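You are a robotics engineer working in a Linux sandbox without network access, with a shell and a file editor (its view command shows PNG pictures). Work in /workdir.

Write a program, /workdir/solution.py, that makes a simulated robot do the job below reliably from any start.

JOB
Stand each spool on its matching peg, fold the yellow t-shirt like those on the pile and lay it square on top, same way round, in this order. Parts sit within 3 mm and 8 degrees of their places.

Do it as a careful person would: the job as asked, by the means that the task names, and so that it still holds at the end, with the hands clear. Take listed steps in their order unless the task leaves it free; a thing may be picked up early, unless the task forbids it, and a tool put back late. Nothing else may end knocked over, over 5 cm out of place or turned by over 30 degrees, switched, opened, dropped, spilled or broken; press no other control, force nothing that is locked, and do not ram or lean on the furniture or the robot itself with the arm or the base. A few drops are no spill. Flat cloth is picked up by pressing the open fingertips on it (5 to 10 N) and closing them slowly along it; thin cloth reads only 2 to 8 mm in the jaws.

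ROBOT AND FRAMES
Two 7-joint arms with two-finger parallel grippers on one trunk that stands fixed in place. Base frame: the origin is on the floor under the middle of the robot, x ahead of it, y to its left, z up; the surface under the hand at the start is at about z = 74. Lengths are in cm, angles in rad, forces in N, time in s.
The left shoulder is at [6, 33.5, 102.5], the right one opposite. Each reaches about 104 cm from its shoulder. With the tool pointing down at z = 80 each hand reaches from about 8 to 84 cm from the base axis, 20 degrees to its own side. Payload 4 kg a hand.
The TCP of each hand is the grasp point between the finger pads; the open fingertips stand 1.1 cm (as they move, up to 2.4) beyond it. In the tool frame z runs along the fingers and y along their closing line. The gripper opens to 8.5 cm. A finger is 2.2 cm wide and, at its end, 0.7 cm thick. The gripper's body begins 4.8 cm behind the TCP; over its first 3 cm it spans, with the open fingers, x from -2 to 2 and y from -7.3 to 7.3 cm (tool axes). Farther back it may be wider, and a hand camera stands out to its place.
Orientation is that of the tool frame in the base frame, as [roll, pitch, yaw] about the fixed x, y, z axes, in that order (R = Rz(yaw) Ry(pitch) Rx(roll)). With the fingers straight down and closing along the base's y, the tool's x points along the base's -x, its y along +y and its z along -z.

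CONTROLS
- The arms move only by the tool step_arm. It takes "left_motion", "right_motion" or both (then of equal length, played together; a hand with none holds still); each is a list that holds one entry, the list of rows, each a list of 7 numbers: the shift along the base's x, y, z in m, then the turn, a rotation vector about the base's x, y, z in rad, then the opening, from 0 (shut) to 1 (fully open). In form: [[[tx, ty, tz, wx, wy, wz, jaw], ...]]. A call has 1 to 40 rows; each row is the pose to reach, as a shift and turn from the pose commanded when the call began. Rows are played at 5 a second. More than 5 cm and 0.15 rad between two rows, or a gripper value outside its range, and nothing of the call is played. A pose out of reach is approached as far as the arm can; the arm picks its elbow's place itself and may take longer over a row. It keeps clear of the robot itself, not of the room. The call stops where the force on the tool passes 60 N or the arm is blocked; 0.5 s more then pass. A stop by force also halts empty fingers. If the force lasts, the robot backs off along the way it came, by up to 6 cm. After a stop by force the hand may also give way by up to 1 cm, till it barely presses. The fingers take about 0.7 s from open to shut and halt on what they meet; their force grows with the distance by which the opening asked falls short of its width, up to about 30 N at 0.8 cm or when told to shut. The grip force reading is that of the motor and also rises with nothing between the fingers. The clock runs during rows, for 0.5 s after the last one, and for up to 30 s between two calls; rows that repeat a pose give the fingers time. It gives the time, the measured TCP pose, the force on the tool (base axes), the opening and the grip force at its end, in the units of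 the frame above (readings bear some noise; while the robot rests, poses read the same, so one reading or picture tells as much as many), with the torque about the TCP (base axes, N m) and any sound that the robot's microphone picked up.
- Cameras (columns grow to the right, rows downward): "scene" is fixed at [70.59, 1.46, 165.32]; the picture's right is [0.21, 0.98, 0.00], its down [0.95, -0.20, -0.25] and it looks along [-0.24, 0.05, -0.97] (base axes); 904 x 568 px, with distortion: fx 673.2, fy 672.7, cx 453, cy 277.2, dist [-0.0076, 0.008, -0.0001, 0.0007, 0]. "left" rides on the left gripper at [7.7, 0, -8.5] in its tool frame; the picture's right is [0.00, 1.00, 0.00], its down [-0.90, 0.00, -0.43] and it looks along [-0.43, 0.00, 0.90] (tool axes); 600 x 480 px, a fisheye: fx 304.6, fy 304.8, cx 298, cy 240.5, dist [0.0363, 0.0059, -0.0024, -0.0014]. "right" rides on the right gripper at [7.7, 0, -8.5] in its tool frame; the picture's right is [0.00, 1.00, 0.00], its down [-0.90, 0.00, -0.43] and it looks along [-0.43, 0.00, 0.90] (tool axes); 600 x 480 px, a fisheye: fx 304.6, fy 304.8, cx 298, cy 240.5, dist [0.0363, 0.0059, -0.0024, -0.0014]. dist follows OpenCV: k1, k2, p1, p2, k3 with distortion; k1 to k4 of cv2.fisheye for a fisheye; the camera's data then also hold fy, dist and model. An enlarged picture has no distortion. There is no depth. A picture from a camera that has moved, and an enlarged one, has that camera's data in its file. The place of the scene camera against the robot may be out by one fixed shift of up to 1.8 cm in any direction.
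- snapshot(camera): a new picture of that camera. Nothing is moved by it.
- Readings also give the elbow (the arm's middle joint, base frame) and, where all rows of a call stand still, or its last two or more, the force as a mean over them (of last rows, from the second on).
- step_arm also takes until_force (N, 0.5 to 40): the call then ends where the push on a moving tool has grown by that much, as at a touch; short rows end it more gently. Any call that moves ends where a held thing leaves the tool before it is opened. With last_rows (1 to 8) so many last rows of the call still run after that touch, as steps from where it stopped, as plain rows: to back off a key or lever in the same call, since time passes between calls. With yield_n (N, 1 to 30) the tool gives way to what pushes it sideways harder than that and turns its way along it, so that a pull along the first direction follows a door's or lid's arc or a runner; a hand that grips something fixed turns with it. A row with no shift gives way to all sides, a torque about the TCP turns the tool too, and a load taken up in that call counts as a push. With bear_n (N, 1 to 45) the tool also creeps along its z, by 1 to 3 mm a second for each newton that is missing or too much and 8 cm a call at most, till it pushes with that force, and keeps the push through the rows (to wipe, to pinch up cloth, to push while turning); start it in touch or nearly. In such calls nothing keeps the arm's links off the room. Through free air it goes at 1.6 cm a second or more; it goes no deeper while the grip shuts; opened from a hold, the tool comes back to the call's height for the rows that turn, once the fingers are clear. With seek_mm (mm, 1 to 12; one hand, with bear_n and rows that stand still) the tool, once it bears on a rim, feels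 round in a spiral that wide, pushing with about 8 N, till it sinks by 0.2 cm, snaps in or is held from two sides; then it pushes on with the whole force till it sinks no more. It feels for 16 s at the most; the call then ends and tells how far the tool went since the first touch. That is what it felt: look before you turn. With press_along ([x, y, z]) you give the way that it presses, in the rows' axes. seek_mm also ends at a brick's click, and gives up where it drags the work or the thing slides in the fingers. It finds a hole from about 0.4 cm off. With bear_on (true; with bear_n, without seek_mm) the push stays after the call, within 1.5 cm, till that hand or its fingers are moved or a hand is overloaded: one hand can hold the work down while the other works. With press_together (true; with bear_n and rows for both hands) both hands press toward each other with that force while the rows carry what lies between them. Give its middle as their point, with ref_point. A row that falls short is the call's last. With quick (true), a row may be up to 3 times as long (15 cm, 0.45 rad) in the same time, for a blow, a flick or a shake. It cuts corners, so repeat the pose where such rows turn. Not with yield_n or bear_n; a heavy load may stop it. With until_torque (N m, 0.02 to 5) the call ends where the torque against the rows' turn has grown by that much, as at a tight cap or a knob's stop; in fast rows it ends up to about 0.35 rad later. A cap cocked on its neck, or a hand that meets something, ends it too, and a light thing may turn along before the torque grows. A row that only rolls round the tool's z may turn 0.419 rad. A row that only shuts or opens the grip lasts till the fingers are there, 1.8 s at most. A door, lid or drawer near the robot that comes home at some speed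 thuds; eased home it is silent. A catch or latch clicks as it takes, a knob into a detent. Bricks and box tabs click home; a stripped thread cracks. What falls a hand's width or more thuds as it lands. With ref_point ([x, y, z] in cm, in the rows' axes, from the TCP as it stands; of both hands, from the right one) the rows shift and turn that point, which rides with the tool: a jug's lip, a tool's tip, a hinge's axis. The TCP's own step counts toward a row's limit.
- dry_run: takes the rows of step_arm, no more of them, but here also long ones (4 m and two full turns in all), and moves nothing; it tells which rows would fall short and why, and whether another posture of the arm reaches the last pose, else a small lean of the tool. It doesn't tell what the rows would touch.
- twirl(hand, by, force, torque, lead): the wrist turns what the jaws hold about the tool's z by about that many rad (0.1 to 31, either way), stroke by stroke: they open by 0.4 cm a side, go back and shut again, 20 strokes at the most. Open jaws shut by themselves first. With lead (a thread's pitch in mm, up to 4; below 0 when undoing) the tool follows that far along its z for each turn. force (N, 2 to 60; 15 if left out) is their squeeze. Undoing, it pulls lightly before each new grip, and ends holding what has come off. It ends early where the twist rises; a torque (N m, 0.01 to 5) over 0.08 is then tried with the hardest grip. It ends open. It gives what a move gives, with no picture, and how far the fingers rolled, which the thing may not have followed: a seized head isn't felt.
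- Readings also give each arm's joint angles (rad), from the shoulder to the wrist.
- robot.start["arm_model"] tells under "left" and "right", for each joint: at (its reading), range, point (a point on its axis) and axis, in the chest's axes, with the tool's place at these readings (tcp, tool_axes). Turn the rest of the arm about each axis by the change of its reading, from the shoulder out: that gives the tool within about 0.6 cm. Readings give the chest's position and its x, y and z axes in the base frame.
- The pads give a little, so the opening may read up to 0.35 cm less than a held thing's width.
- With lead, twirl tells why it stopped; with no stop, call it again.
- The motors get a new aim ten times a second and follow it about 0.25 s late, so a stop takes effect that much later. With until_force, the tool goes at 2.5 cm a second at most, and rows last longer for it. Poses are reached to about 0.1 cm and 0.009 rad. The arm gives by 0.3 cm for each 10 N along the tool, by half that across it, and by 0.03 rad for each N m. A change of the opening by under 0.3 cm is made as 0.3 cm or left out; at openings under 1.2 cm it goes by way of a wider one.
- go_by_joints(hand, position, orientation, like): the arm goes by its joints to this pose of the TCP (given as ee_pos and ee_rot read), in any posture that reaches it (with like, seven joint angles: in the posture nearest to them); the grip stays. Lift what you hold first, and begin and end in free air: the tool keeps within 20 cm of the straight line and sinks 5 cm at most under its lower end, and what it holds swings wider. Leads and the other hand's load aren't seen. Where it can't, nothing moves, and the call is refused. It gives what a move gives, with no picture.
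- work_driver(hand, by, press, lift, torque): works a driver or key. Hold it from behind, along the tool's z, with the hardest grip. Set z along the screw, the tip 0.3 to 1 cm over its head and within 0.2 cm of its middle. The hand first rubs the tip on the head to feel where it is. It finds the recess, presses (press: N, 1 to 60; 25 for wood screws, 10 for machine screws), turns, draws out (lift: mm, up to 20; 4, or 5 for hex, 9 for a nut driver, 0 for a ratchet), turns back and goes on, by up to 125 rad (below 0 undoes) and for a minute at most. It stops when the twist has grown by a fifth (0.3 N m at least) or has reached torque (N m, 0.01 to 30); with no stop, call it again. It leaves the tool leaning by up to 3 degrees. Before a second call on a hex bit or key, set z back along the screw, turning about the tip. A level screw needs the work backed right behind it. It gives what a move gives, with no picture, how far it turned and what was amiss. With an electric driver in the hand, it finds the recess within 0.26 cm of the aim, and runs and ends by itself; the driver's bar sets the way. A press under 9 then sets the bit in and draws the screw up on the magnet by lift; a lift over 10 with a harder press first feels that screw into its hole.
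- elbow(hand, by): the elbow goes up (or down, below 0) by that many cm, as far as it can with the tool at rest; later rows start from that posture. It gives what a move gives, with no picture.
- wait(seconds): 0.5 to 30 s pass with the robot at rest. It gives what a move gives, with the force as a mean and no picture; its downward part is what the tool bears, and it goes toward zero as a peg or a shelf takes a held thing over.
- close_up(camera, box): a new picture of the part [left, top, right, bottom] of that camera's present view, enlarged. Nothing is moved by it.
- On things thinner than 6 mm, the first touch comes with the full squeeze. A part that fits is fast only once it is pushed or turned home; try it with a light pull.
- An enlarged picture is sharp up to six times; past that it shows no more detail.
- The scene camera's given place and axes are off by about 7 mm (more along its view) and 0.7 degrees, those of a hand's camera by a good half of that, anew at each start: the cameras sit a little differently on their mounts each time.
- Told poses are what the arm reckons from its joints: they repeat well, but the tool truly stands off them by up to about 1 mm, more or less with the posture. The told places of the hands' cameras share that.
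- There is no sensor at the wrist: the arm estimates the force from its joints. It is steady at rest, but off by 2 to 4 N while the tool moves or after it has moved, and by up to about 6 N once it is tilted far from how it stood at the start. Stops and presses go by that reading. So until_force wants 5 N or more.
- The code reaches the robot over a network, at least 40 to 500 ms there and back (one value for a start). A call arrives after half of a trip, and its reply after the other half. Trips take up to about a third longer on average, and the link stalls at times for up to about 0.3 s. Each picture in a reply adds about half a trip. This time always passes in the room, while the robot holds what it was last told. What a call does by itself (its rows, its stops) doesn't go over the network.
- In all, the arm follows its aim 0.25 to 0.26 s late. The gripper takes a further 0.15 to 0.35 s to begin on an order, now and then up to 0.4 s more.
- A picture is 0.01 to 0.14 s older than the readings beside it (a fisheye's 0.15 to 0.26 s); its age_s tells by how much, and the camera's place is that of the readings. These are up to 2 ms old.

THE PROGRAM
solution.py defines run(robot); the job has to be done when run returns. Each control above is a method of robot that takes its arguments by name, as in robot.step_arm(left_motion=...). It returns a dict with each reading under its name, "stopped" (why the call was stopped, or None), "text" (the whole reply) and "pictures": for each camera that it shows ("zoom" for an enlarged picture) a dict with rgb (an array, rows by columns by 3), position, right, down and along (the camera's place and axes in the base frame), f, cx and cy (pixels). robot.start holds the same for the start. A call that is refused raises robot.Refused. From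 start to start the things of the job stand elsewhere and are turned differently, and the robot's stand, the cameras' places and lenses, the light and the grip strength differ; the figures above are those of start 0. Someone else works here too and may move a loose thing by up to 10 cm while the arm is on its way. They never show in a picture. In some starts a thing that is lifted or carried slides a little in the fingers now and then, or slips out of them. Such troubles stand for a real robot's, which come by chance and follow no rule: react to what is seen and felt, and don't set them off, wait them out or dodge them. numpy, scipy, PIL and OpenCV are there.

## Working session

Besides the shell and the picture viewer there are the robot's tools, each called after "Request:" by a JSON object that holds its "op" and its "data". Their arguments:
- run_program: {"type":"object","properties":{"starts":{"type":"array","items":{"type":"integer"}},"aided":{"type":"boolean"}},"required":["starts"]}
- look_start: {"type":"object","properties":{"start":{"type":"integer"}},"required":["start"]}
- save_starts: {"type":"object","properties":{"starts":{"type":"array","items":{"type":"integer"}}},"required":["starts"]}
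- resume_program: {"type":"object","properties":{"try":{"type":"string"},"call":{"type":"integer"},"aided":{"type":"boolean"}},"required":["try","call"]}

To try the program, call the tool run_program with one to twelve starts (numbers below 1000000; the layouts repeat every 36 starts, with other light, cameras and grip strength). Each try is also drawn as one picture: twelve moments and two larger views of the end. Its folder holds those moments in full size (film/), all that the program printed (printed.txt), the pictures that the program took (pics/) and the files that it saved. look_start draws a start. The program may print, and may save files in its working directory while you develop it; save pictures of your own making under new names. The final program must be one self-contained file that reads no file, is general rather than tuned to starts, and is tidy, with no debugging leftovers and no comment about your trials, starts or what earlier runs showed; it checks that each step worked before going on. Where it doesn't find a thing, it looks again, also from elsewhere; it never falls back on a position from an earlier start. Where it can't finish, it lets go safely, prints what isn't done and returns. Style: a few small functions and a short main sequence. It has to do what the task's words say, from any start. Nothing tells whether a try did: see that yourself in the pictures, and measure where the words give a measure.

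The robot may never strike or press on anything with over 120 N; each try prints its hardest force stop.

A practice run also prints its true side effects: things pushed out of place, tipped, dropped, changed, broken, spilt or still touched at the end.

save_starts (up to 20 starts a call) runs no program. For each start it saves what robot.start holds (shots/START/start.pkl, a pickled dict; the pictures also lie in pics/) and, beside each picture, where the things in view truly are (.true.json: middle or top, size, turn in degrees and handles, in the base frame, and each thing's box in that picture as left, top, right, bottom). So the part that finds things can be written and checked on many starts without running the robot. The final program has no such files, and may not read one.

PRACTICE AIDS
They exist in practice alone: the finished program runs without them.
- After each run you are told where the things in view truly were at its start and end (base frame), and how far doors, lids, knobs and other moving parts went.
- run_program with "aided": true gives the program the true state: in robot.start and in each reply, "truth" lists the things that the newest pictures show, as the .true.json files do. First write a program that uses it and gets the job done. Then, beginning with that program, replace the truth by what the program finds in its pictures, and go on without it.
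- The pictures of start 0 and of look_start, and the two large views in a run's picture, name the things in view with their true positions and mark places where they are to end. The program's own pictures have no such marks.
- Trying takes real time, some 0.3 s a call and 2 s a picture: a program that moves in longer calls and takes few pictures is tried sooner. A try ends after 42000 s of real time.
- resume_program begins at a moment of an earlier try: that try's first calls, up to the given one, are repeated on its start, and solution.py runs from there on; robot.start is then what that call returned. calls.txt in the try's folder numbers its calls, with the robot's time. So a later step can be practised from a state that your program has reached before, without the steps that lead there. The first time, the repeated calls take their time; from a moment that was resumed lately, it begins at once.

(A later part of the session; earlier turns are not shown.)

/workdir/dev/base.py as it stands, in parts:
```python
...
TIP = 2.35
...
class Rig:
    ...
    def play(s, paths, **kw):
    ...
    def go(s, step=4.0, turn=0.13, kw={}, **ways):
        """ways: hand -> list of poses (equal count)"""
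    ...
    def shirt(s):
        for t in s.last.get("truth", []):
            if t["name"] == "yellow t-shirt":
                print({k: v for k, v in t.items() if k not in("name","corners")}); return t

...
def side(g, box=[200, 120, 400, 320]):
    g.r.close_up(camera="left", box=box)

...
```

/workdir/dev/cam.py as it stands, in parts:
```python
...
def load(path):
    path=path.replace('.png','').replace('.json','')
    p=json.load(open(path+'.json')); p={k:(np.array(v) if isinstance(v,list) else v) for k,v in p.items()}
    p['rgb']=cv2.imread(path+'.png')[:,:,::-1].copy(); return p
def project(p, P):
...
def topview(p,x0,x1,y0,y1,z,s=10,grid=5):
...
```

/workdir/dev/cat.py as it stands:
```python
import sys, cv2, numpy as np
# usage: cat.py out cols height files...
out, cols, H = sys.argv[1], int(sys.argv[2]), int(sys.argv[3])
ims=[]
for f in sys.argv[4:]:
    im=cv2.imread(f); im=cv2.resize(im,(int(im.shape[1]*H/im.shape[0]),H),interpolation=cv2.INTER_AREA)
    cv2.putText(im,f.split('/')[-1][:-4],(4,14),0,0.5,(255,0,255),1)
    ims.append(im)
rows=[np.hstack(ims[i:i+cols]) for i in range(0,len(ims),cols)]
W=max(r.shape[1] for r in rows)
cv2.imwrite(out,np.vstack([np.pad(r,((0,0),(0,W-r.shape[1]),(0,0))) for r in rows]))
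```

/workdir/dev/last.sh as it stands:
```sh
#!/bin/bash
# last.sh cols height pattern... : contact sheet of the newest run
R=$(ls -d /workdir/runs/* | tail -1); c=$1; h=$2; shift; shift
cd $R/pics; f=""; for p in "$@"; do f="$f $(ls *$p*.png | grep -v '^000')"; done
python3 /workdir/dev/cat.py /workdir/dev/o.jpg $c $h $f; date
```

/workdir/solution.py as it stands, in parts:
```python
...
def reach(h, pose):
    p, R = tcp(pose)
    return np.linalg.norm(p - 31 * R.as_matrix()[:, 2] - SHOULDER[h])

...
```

View /workdir/dev/o.jpg

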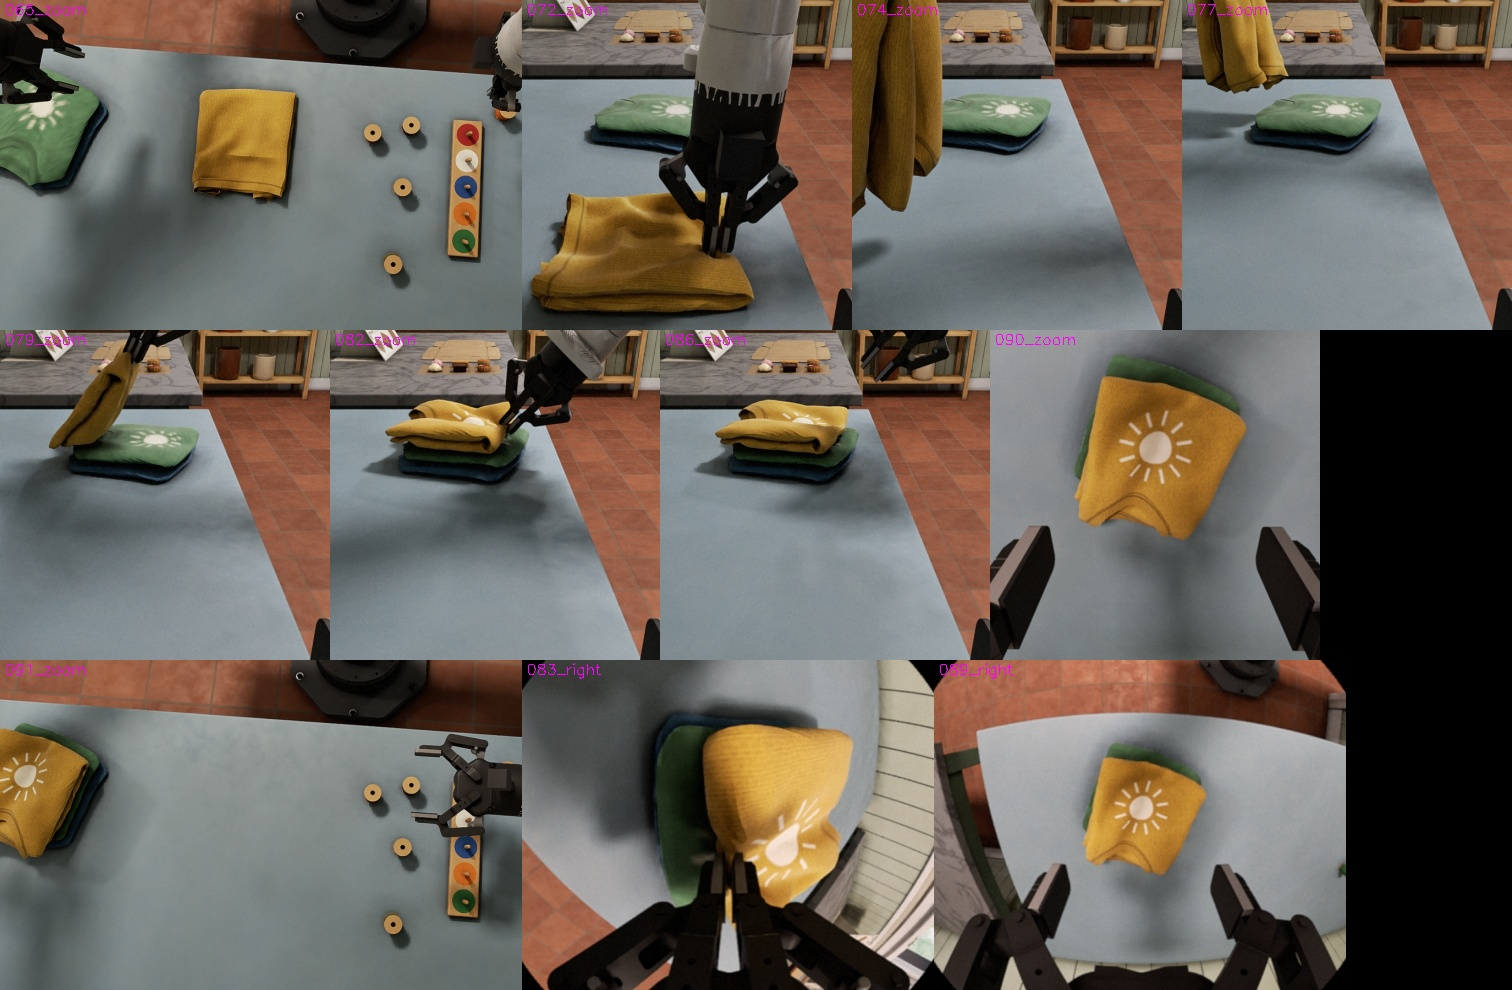

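```bash
cd /workdir; python3 - <<'E'
import sys; sys.path.insert(0,'dev')
from cam import *
a=topview(load('runs/010_start7/pics/090_zoom'),44,76,-68,-36,79.0,18,grid=2)
b=topview(load('runs/004_start7/pics/002_zoom'),44,76,-68,-36,77.2,18,grid=2)
c=cv2.imread('runs/010_start7/pics/086_zoom.png')[90:260,60:400]; c=cv2.resize(c,None,fx=a.shape[1]*2/340,fy=a.shape[1]*2/340,interpolation=cv2.INTER_CUBIC)[60:460]
cv2.imwrite('dev/o.jpg',np.vstack([np.hstack([a,b]),c]))
E
```

```text
(no output)
```

View /workdir/dev/o.jpg

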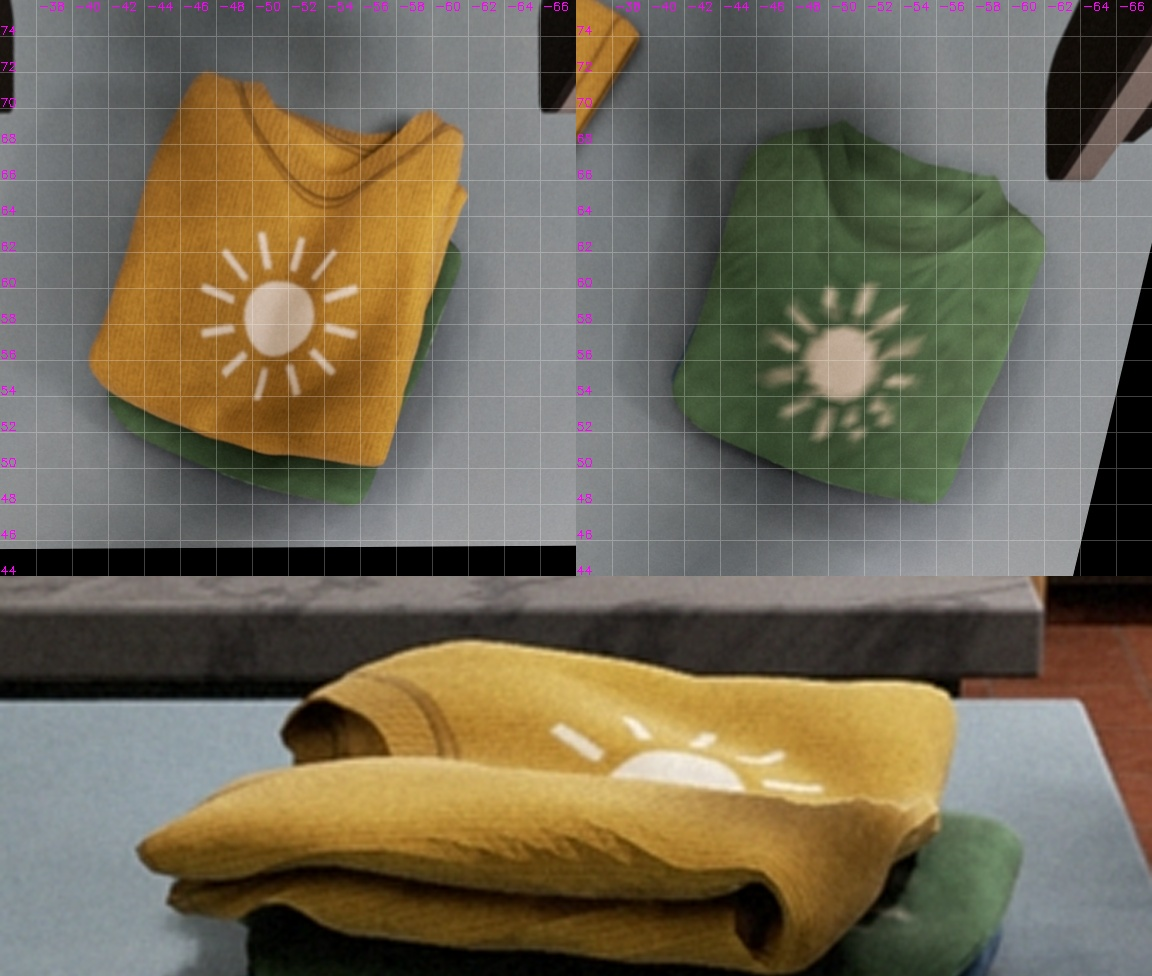

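```bash
cd /workdir; cat dev/base.py > solution.py; cat >> solution.py <<'E'

def ext(w): return 2.45 - 5.715 + np.sqrt(5.715**2 - (w / 2 - .5)**2)

def run(robot):
    g = Rig(robot)
    turn = np.radians(-20); c = np.array([59, -51.8]) + 2 * np.array([np.cos(turn), np.sin(turn)])
    a = np.array([np.cos(turn), np.sin(turn)]); b = np.array([-a[1], a[0]])
    def at(s, t, z, w): return np.array([*(c + a * s + b * t), z + ext(w) - TIP, turn, 0, 0, w])
    def view():
        g.go(right=[[54, -51.8, 100, 0, 0, 0, 8.5]], step=4.9)
        g.r.close_up(camera="right", box=[150, 120, 450, 400]); side(g, [210, 130, 330, 210]); g.shirt()
    g.go(right=[at(4, 0, 85, 2.5)])
    g.go(right=[at(4, 0, 81, 2.5), at(4, 0, 79.6, 2.5), at(4, 0, 79.0, 2.5)])
    g.play({"right": [at(4, 0, 79.0, w) for w in np.linspace(2.5, 8.5, 8)[1:]]})
    side(g, [210, 130, 330, 210])
    view()
    for s, t in ((5, 3), (5, -3), (-7, 3), (-7, -3)):
        g.go(right=[at(s, t, 84, 8.5), at(s, t, 80.5, 8.5), at(s, t, 78.8, 8.5), at(s, t, 78.8, 8.5)])
        g.go(right=[at(s, t, 84, 8.5)])
    view()
E
```

```text
(no output)
```

Request:
{"op": "resume_program", "data": {"try": "010_start7", "call": 72, "aided": true}}

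```text
start 7: the program ran to its end; ended at 134 s after 18 calls; force stops 0; side effects: none; picture: runs/011_start7/film.png
truly, at the start (base frame, cm): red spool middle [56.0, 7.6, 76.0], turned -67.0 degrees; white spool middle [64.9, 13.3, 76.0], turned -54.0 degrees; blue spool middle [54.1, 14.2, 76.0], turned 58.0 degrees; orange spool middle [50.2, 31.0, 76.0], turned -147.0 degrees; green spool middle [77.7, 12.5, 76.0], turned -150.0 degrees; yellow t-shirt middle [67.5, -15.0, 74.2], its own corners (two of the hem, then the upper outer ends) [[47.0, -30.0, 74.2], [47.0, 0.1, 74.3], [77.6, 8.1, 74.3], [77.6, -38.0, 74.3]], the middle of its top edge [85.5, -15.0, 74.2], 100% lying open; spool holder middle [64.0, 24.5, 76.3], turned 0.0 degrees; folded green t-shirt middle [59.0, -51.8, 77.0], turned -110.0 degrees
truly, at the end (base frame, cm): red spool middle [56.0, 7.6, 76.0], turned -67.0 degrees; white spool middle [64.9, 13.3, 76.0], turned -54.0 degrees; blue spool middle [54.1, 14.2, 76.0], turned 58.0 degrees; orange spool middle [50.2, 31.0, 76.0], turned -147.0 degrees; green spool middle [77.7, 12.5, 76.0], turned -150.0 degrees; yellow t-shirt middle [59.6, -51.6, 79.3], its own corners (two of the hem, then the upper outer ends) [[70.9, -48.7, 77.1], [66.7, -61.1, 78.0], [62.5, -46.2, 80.5], [59.7, -56.4, 79.8]], the middle of its top edge [69.0, -54.9, 77.8], 27% lying open; spool holder middle [64.0, 24.5, 76.3], turned 0.0 degrees; folded green t-shirt middle [59.0, -51.8, 77.0], turned -110.0 degrees; folded blue t-shirt middle [59.3, -51.6, 75.0], turned -113.0 degrees
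rows 5 real 3 clock 112.8  
   r tip [64.64, -53.85, 85.05] err ([0.05, -0.1, -0.01], 0.006) F [0.5, 0.0, 0.0] w 2.52 g 0.0
rows 3 real 13 clock 114.1  
   r tip [64.64, -53.85, 79.05] err ([0.03, -0.05, 0.06], 0.004) F [1.0, 0.5, 4.2] w 2.52 g 0.3
rows 7 real 43 clock 116.5  
   r tip [64.64, -53.85, 77.7] err ([-0.01, -0.07, 0.11], 0.005) F [0.6, 0.5, 3.6] w 8.63 g 0.0
rows 6 real 30 clock 118.8  
   r tip [54.0, -51.8, 100.0] err ([-0.05, -0.08, 0.06], 0.005) F [1.1, 0.3, 0.3] w 8.53 g 0.1
{'centre': [59.6, -51.6, 79.5], 'top_z': 81.8, 'own_corners': [[71.1, -48.7, 77.6], [66.5, -61.1, 78.1], [62.5, -46.3, 80.8], [59.7, -56.4, 79.8]], 'lies_open': 0.26, 'neck': [68.9, -54.9, 77.7]}
rows 9 real 12 clock 121.7  
   r tip [66.6, -51.38, 77.5] err ([0.04, -0.06, 0.04], 0.005) F [0.5, 0.1, 3.9] w 8.53 g 0.6
rows 2 real 13 clock 122.8  
   r tip [66.6, -51.38, 82.7] err ([0.01, -0.0, -0.02], 0.005) F [0.0, -0.3, -0.1] w 8.53 g 0.1
rows 5 real 16 clock 124.5  
   r tip [64.55, -57.01, 77.5] err ([0.04, -0.06, 0.06], 0.004) F [-0.5, 0.1, 3.3] w 8.53 g 0.2
rows 2 real 12 clock 125.6  
   r tip [64.55, -57.01, 82.7] err ([-0.0, -0.06, -0.02], 0.003) F [-1.2, -0.7, -0.9] w 8.53 g 0.1
rows 7 real 17 clock 127.7  
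   r tip [55.33, -47.27, 77.5] err ([0.04, -0.02, 0.11], 0.005) F [0.5, 0.4, 3.9] w 8.53 g 0.1
rows 2 real 15 clock 128.7  
   r tip [55.33, -47.27, 82.7] err ([0.01, -0.11, 0.02], 0.005) F [0.6, 0.1, -1.4] w 8.53 g 0.0
rows 5 real 14 clock 130.4  
   r tip [53.28, -52.91, 77.5] err ([0.05, -0.08, 0.18], 0.006) F [-0.4, -0.6, 4.9] w 8.53 g 0.2
rows 2 real 15 clock 131.5  
   r tip [53.28, -52.91, 82.7] err ([-0.03, -0.06, 0.01], 0.005) F [0.9, 0.6, -0.5] w 8.53 g 0.1
rows 4 real 4 clock 132.9  
   r tip [54.0, -51.8, 100.0] err ([-0.01, -0.07, 0.03], 0.007) F [0.6, -0.3, -0.2] w 8.53 g 0.1
{'centre': [59.6, -51.6, 79.3], 'top_z': 81.5, 'own_corners': [[70.9, -48.7, 77.1], [66.7, -61.1, 78.0], [62.5, -46.2, 80.5], [59.7, -56.4, 79.8]], 'lies_open': 0.27, 'neck': [69.0, -54.9, 77.8]}
```

```bash
cd /workdir; R=$(ls -d runs/* | tail -1); head -8 $R/printed.txt | cut -c1-130; ls $R/pics | grep png | tr '\n' ' '; dev/last.sh 3 380 zoom
```

```text
rows 5 real 3 clock 112.8  
   r tip [64.64, -53.85, 85.05] err ([0.05, -0.1, -0.01], 0.006) F [0.5, 0.0, 0.0] w 2.52 g 0.0
rows 3 real 13 clock 114.1  
   r tip [64.64, -53.85, 79.05] err ([0.03, -0.05, 0.06], 0.004) F [1.0, 0.5, 4.2] w 2.52 g 0.3
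rows 7 real 43 clock 116.5  
   r tip [64.64, -53.85, 77.7] err ([-0.01, -0.07, 0.11], 0.005) F [0.6, 0.5, 3.6] w 8.63 g 0.0
rows 6 real 30 clock 118.8  
   r tip [54.0, -51.8, 100.0] err ([-0.05, -0.08, 0.06], 0.005) F [1.1, 0.3, 0.3] w 8.53 g 0.1
093_zoom.png 098_zoom.png 100_zoom.png 101_zoom.png 113_zoom.png 114_zoom.png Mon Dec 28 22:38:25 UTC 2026
```

View /workdir/dev/o.jpg

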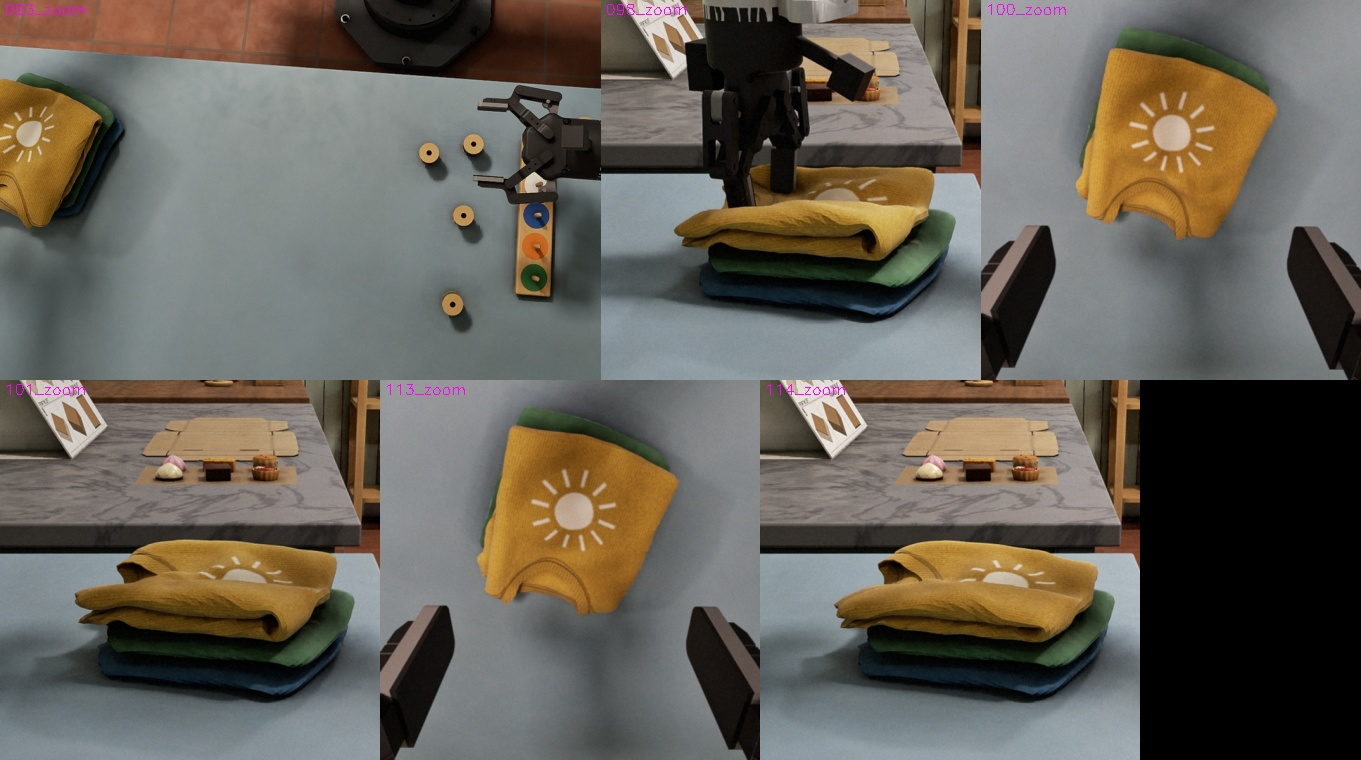

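```bash
cd /workdir; cat > dev/data.py <<'E'
import json,pickle,numpy as np
def start(i):
    th={}
    for c in ('scene','left','right'):
        for t in json.load(open(f'/workdir/shots/{i}/pics/000_{c}.true.json'))['things']: th[t['name']]=t
    return pickle.load(open(f'/workdir/shots/{i}/start.pkl','rb')),th
E
python3 - <<'E'
import sys; sys.path.insert(0,'dev')
from cam import *; from data import *
import collections
S=collections.defaultdict(list)
def samp(p,P):
    uv=project(p,np.array(P,float)).astype(np.float32).reshape(1,-1,2)
    if uv.min()<0 or uv[...,0].max()>p['rgb'].shape[1]-1 or uv[...,1].max()>(290 if p['model']=='fisheye' else p['rgb'].shape[0]-1): return None
    return np.median(cv2.remap(p['rgb'],uv[...,0],uv[...,1],1)[0],0)
ring=lambda c,r,z:[[c[0]+r*np.cos(t),c[1]+r*np.sin(t),z] for t in np.arange(0,6.28,.3)]
tiles=[]
for i in range(36):
    s,th=start(i)
    H=np.array(th['spool holder']['centre']); T=np.array(th['yellow t-shirt']['centre'])
    for cam in ('left','right'):
        p=s['pictures'][cam]
        for k,n in enumerate('red white blue orange green'.split()):
            S['disc '+n].append(samp(p,ring(H+[4.6*(k-2),0,0],1.2,75.2)))
            c=np.array(th[n+' spool']['centre']); S['top'].append(samp(p,ring(c,.9,78)))
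            d=p['position'][:2]-c[:2]; dist=np.linalg.norm(d); d/=dist
            if dist>20:
                a=np.arctan2(d[1],d[0])
                S['thread '+n].append(samp(p,[[c[0]+1.3*np.cos(a+t),c[1]+1.3*np.sin(a+t),z] for t in (-.5,0,.5) for z in (75,75.5,76,76.5)]))
        S['shirt'].append(samp(p,ring(T+[-10,0,0],7,74.3)))
        S['table'].append(samp(p,ring(T+[-12,-20,0],2,74)))
        if 'folded green t-shirt' in th and cam=='right': S['pile'].append(samp(p,ring(th['folded green t-shirt']['centre'],5,78)))
    if i<12: tiles.append(topview(s['pictures']['left'],42,88,H[1]-26,H[1]+12,78,7,0))
for k,v in sorted(S.items()):
    v=np.array([x for x in v if x is not None])
    hsv=cv2.cvtColor(v[None].astype(np.float32)/255,cv2.COLOR_RGB2HSV)[0]
    h=(hsv[:,0]+30)%360-30
    print('%-14s'%k,len(v),'H',np.percentile(h,[2,50,98]).round(),'S',np.percentile(hsv[:,1],[2,50,98]).round(2),'V',np.percentile(hsv[:,2],[2,50,98]).round(2))
cv2.imwrite('dev/o.jpg',np.vstack([np.hstack(tiles[:6]),np.hstack(tiles[6:])]))
E
```

```text
disc blue      48 H [ 35. 221. 308.] S [0.14 0.57 0.67] V [0.31 0.46 0.66]Traceback (most recent call last):
  File "<stdin>", line 29, in <module>
cv2.error: OpenCV(4.12.0) /io/opencv/modules/imgproc/src/color.cpp:199: error: (-215:Assertion failed) !_src.empty() in function 'cvtColor'
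```

View /workdir/dev/o.jpg

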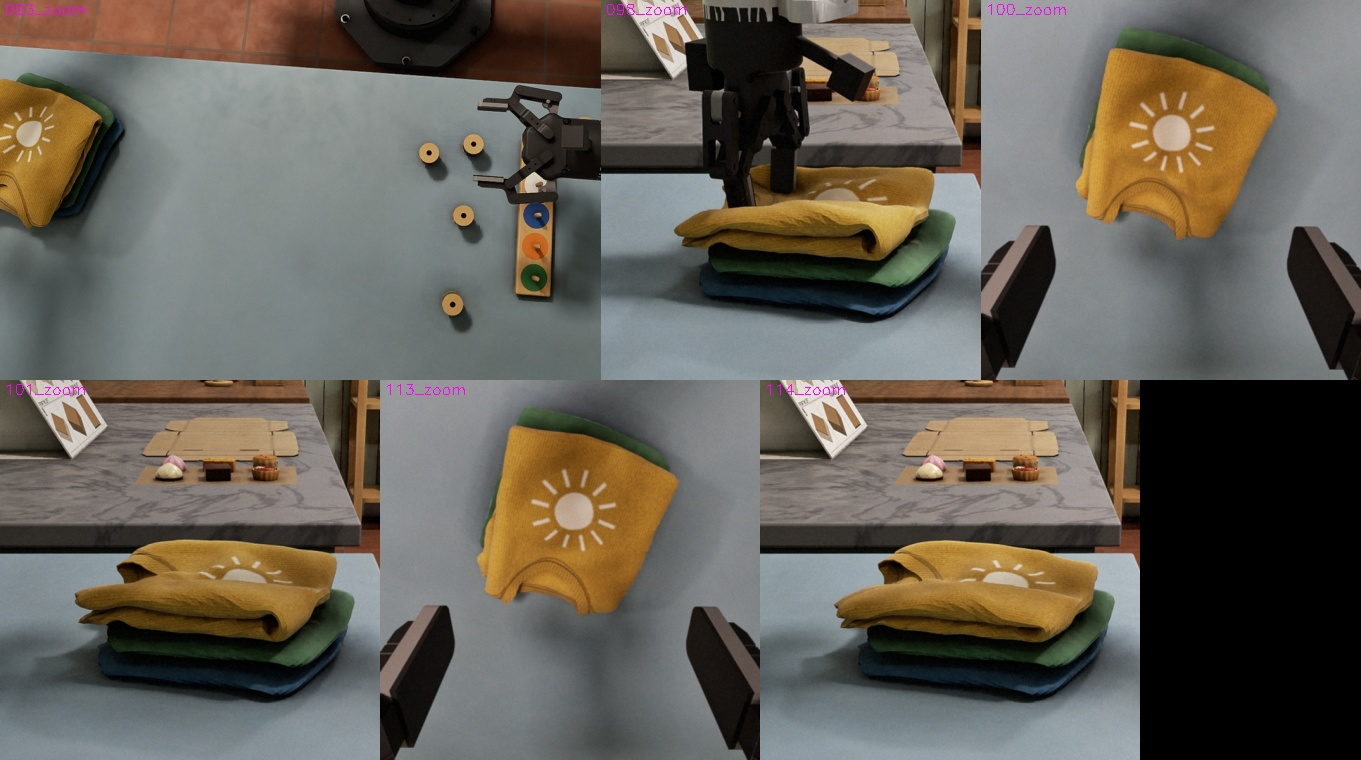

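```bash
cd /workdir; mkdir -p src; cat > src/a_motion.py <<'E'
"""Stand the spools on their pegs, fold the yellow t-shirt and lay it on the pile.

Lengths are in cm, angles in rad, all in the base frame.
"""
import cv2
import numpy as np
from scipy.optimize import least_squares, linear_sum_assignment
from scipy.spatial.transform import Rotation

TABLE = 74.0
HANDS = ("left", "right")
SIDE = {"left": 1, "right": -1}
SHOULDER = {hand: np.array([6.0, 33.5 * side, 102.5]) for hand, side in SIDE.items()}
WRIST_REACH = 71.0      # shoulder to wrist, with the elbow still a little bent
WRIST_TO_TIP = 33.4
TCP_TO_TIP = 2.35       # with the fingers nearly shut
OPEN = 8.5

# A hand pose is [x, y, z, yaw, lean, tilt, opening]; x, y, z lie between the fingertips.
# At yaw 0 the camera is on the robot's side of the hand and the jaws close along y.
# Lean swings the fingers toward the camera's side, tilt swings them along the closing line.
YAW, LEAN, TILT, WIDTH = 3, 4, 5, 6


class Failure(Exception):
    """A step can't be finished."""


# ---------------------------------------------------------------- motion

def pose(point, z, yaw, lean=0.0, tilt=0.0, width=OPEN):
    return np.array([point[0], point[1], z, yaw, lean, tilt, width], float)


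def moved(p, by=(0.0, 0.0), up=0.0, **new):
    """A copy of a pose, shifted, and with any of z, yaw, lean, tilt and width replaced."""
    q = np.array(p, float)
    q[:3] += [by[0], by[1], up]
    for name, value in new.items():
        q[{"z": 2, "yaw": YAW, "lean": LEAN, "tilt": TILT, "width": WIDTH}[name]] = value
    return q


def heading(angle):
    return np.array([np.cos(angle), np.sin(angle)])


def rotation(p):
    return Rotation.from_euler("ZYX", [p[YAW] + np.pi, -p[LEAN], np.pi - p[TILT]])


def tcp(p):
    return p[:3] - TCP_TO_TIP * rotation(p).apply([0, 0, 1])


def reachable(hand, poses):
    wrists = [p[:3] - WRIST_TO_TIP * rotation(p).apply([0, 0, 1]) for p in poses]
    return all(np.linalg.norm(w - SHOULDER[hand]) < WRIST_REACH for w in wrists)


def least_angle(hand, poses, name, first, last):
    """The lean or tilt nearest to first, on the way to last, at which all poses are in reach."""
    for angle in np.linspace(first, last, 25):
        if reachable(hand, [moved(p, **{name: angle}) for p in poses]):
            break
    return angle


class Arms:
    """Moves the hands through poses and keeps track of where they were told to be."""

    def __init__(self, robot):
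        self.robot = robot
        self.reading = robot.start
        self.aim = {}
        for hand in HANDS:
            gripping = self.reading[f"{hand}_grasp_force"] > 2
            self.aim[hand] = self.measured(hand, 0.0 if gripping else self.width(hand))

    def width(self, hand):
        return self.reading[f"{hand}_gripper_width"]

    def push(self, hand):
        return self.reading[f"{hand}_force"][2]

    def measured(self, hand, width=0.0):
        turn = Rotation.from_euler("xyz", self.reading[f"{hand}_ee_rot"])
        yaw, pitch, roll = turn.as_euler("ZYX")
        middle = 2.6 * SIDE[hand]       # of the range that the wrist can turn through
        yaw = (yaw - middle) % (2 * np.pi) - np.pi + middle
        tip = self.reading[f"{hand}_ee_pos"] + TCP_TO_TIP * turn.apply([0, 0, 1])
        return pose(tip, tip[2], yaw, -pitch, (-roll) % (2 * np.pi) - np.pi, width)

    def play(self, paths, pressing=False, **options):
        """Plays one pose a row; tells whether the hands came to the last ones."""
        count = max(len(path) for path in paths.values())
        paths = {hand: path + path[-1:] * (count - len(path)) for hand, path in paths.items()}
        for first in range(0, count, 40):
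            parts = {hand: path[first:first + 40] for hand, path in paths.items()}
            rows = {f"{hand}_motion": [[self.row(hand, p) for p in part]] for hand, part in parts.items()}
            self.reading = self.robot.step_arm(**rows, **options)
            arrived = [self.settle(hand, part[-1], pressing) for hand, part in parts.items()]
            if not all(arrived):
                return False
        return True

    def row(self, hand, p):
        shift = (tcp(p) - tcp(self.aim[hand])) / 100
        turn = (rotation(p) * rotation(self.aim[hand]).inv()).as_rotvec()
        return [float(value) for value in (*shift, *turn, np.clip(p[WIDTH] / OPEN, 0, 1))]

    def settle(self, hand, goal, pressing):
        actual = self.measured(hand, goal[WIDTH])
        miss = np.linalg.norm(actual[:3] - goal[:3]) + 10 * np.linalg.norm(actual[3:6] - goal[3:6])
        stopped = bool(self.reading["stopped"])
        self.aim[hand] = actual if stopped or miss > (1.5 if pressing else 0.35) else goal
        return not stopped and miss < 1.5

    def go(self, ways, step=4.0, **options):
        """Moves the hands together, in straight lines through their lists of poses."""
        paths = {hand: [self.aim[hand]] for hand in ways}
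        for goals in zip(*ways.values()):
            gaps = [goal - path[-1] for goal, path in zip(goals, paths.values())]
            count = max(max(np.linalg.norm(gap[:3]) / step, np.linalg.norm(gap[3:6]) / 0.13) for gap in gaps)
            count = max(1, int(np.ceil(count)))
            for gap, path in zip(gaps, paths.values()):
                path += [path[-1] + gap * (k + 1) / count for k in range(count)]
        return self.play({hand: path[1:] for hand, path in paths.items()}, **options)

    def travel(self, goals, height):
        """Rises to a safe height, crosses over and comes to rest at the goals."""
        for _ in range(3):
            ways = {}
            for hand, goal in goals.items():
                start = self.aim[hand]
                ways[hand] = [moved(start, z=max(start[2], height)), moved(goal, z=max(goal[2], height)), goal]
            if self.go(ways):
                return True
            if self.reading["stopped"]:
                height += 3
        return False
E
cat > src/z_debug.py <<'E'


import time as _time
_play = Arms.play
def _logged(self, paths, pressing=False, **options):
    t = _time.time()
    ok = _play(self, paths, pressing, **options)
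    print("  [%5.1f] n%d %.0fs %s %s" % (self.reading["clock"], max(map(len, paths.values())), _time.time() - t, "" if ok else "NOT-ARRIVED", self.reading["stopped"] or ""),
          *["| %s %s e%s F%.1f w%.2f g%.0f" % (h[0], np.round(p[-1], 2).tolist(), np.round(self.measured(h)[:3] - p[-1][:3], 2).tolist(), self.push(h), self.width(h), self.reading[h + "_grasp_force"]) for h, p in paths.items()], flush=True)
    return ok
Arms.play = _logged
def truth(arms):
    return {t["name"]: t for t in arms.reading.get("truth", [])}
E
python3 - <<'E'
import sys
exec(open('/workdir/src/a_motion.py').read())
DOWN = Rotation.from_euler("xyz", [np.pi, 0, np.pi])
for y,l,t in ((0,0,0),(3.1,.3,.2),(-4.5,-.3,-.5),(1,.6,.1)):
    R=Rotation.from_euler("z", y) * DOWN * Rotation.from_euler("y", l) * Rotation.from_euler("x", -t)
    p=pose((50,0),90,y,l,t)
    h='left' if y>=0 else 'right'
    class r: start={f'{k}_{n}':v for k in HANDS for n,v in dict(ee_rot=R.as_euler('xyz'),ee_pos=tcp(p).tolist(),gripper_width=3,grasp_force=0).items()}
    print((R*rotation(p).inv()).magnitude().round(6), Arms(r).aim[h].round(3))
E
cat src/a_motion.py src/z_debug.py > solution.py; cat >> solution.py <<'E'

def run(robot):
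    arms = Arms(robot)
    T = truth(arms)
    R = lambda p: {"right": p}; L = lambda p: {"left": p}
    arms.travel({"left": pose((64, 14), 100, 0), "right": pose((56, -45), 100, 0)}, 95)
    robot.snapshot(camera="left"); robot.snapshot(camera="right")
    arms.travel({"left": pose((62, 12), 98, np.pi / 2, .1), "right": pose((54, -45), 100, -np.pi, .35)}, 95)
    robot.snapshot(camera="left"); robot.snapshot(camera="right")
    arms.travel({"left": pose((52, 14), 100, np.pi, .35), "right": pose((54, -22), 106, -np.pi, .4)}, 95)
    robot.snapshot(camera="left"); arms.reading = {**arms.reading, **robot.snapshot(camera="right")}
    T.update(truth(arms))
    H = np.array(T["spool holder"]["centre"][:2])
    for k, n in ((4, "green"), (3, "orange")):
        c = np.array(T[n + " spool"]["centre"][:2]); peg = H + [4.6 * (k - 2), 0]
        lean = least_angle("left", [pose(c, 82, np.pi), pose(peg, 82, np.pi)], "lean", .2, .7)
        off = heading(0) * np.tan(lean) * (77.3 - 74.9)
        arms.travel(L(pose(c + off, 81, np.pi, lean, 0, 4.6)), 81)
        robot.close_up(camera="left", box=[190, 170, 410, 390])
        arms.go(L([moved(arms.aim["left"], z=74.9)]), step=2)
        arms.go(L([moved(arms.aim["left"], width=0)]))
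        robot.close_up(camera="left", box=[190, 170, 410, 390])
        arms.travel(L(pose(peg + off - [5, 0], 81.2, np.pi, lean, 0, 0)), 81.2)
        robot.close_up(camera="left", box=[190, 170, 410, 390])
        print([t for t in robot.snapshot(camera="left")["truth"] if t["name"] == n + " spool"])
        arms.go(L([moved(arms.aim["left"], (5, 0)), pose(peg + off, 80.2, np.pi, lean, 0, 0)]))
        arms.go(L([moved(arms.aim["left"], z=75.6)]), step=.5, until_force=7)
        print(arms.reading["text"][:200])
        arms.go(L([moved(arms.aim["left"], width=4.4)]))
        arms.go(L([moved(arms.aim["left"], z=82)]))
        robot.close_up(camera="left", box=[190, 170, 410, 390])
    arms.travel({"left": pose((50, 45), 100, np.pi, .35), "right": pose((60, 2), 100, -np.pi, .4)}, 95)
    robot.snapshot(camera="right")
    arms.travel({"right": pose((60, -4), 100, -np.pi / 2, .5)}, 95)
    robot.snapshot(camera="right")
    arms.travel({"right": pose((62, 2), 100, 0, -.3)}, 95)
    robot.snapshot(camera="right")
E
```

```text
Traceback (most recent call last):
  File "<stdin>", line 9, in <module>
AttributeError: 'float' object has no attribute 'round'
```

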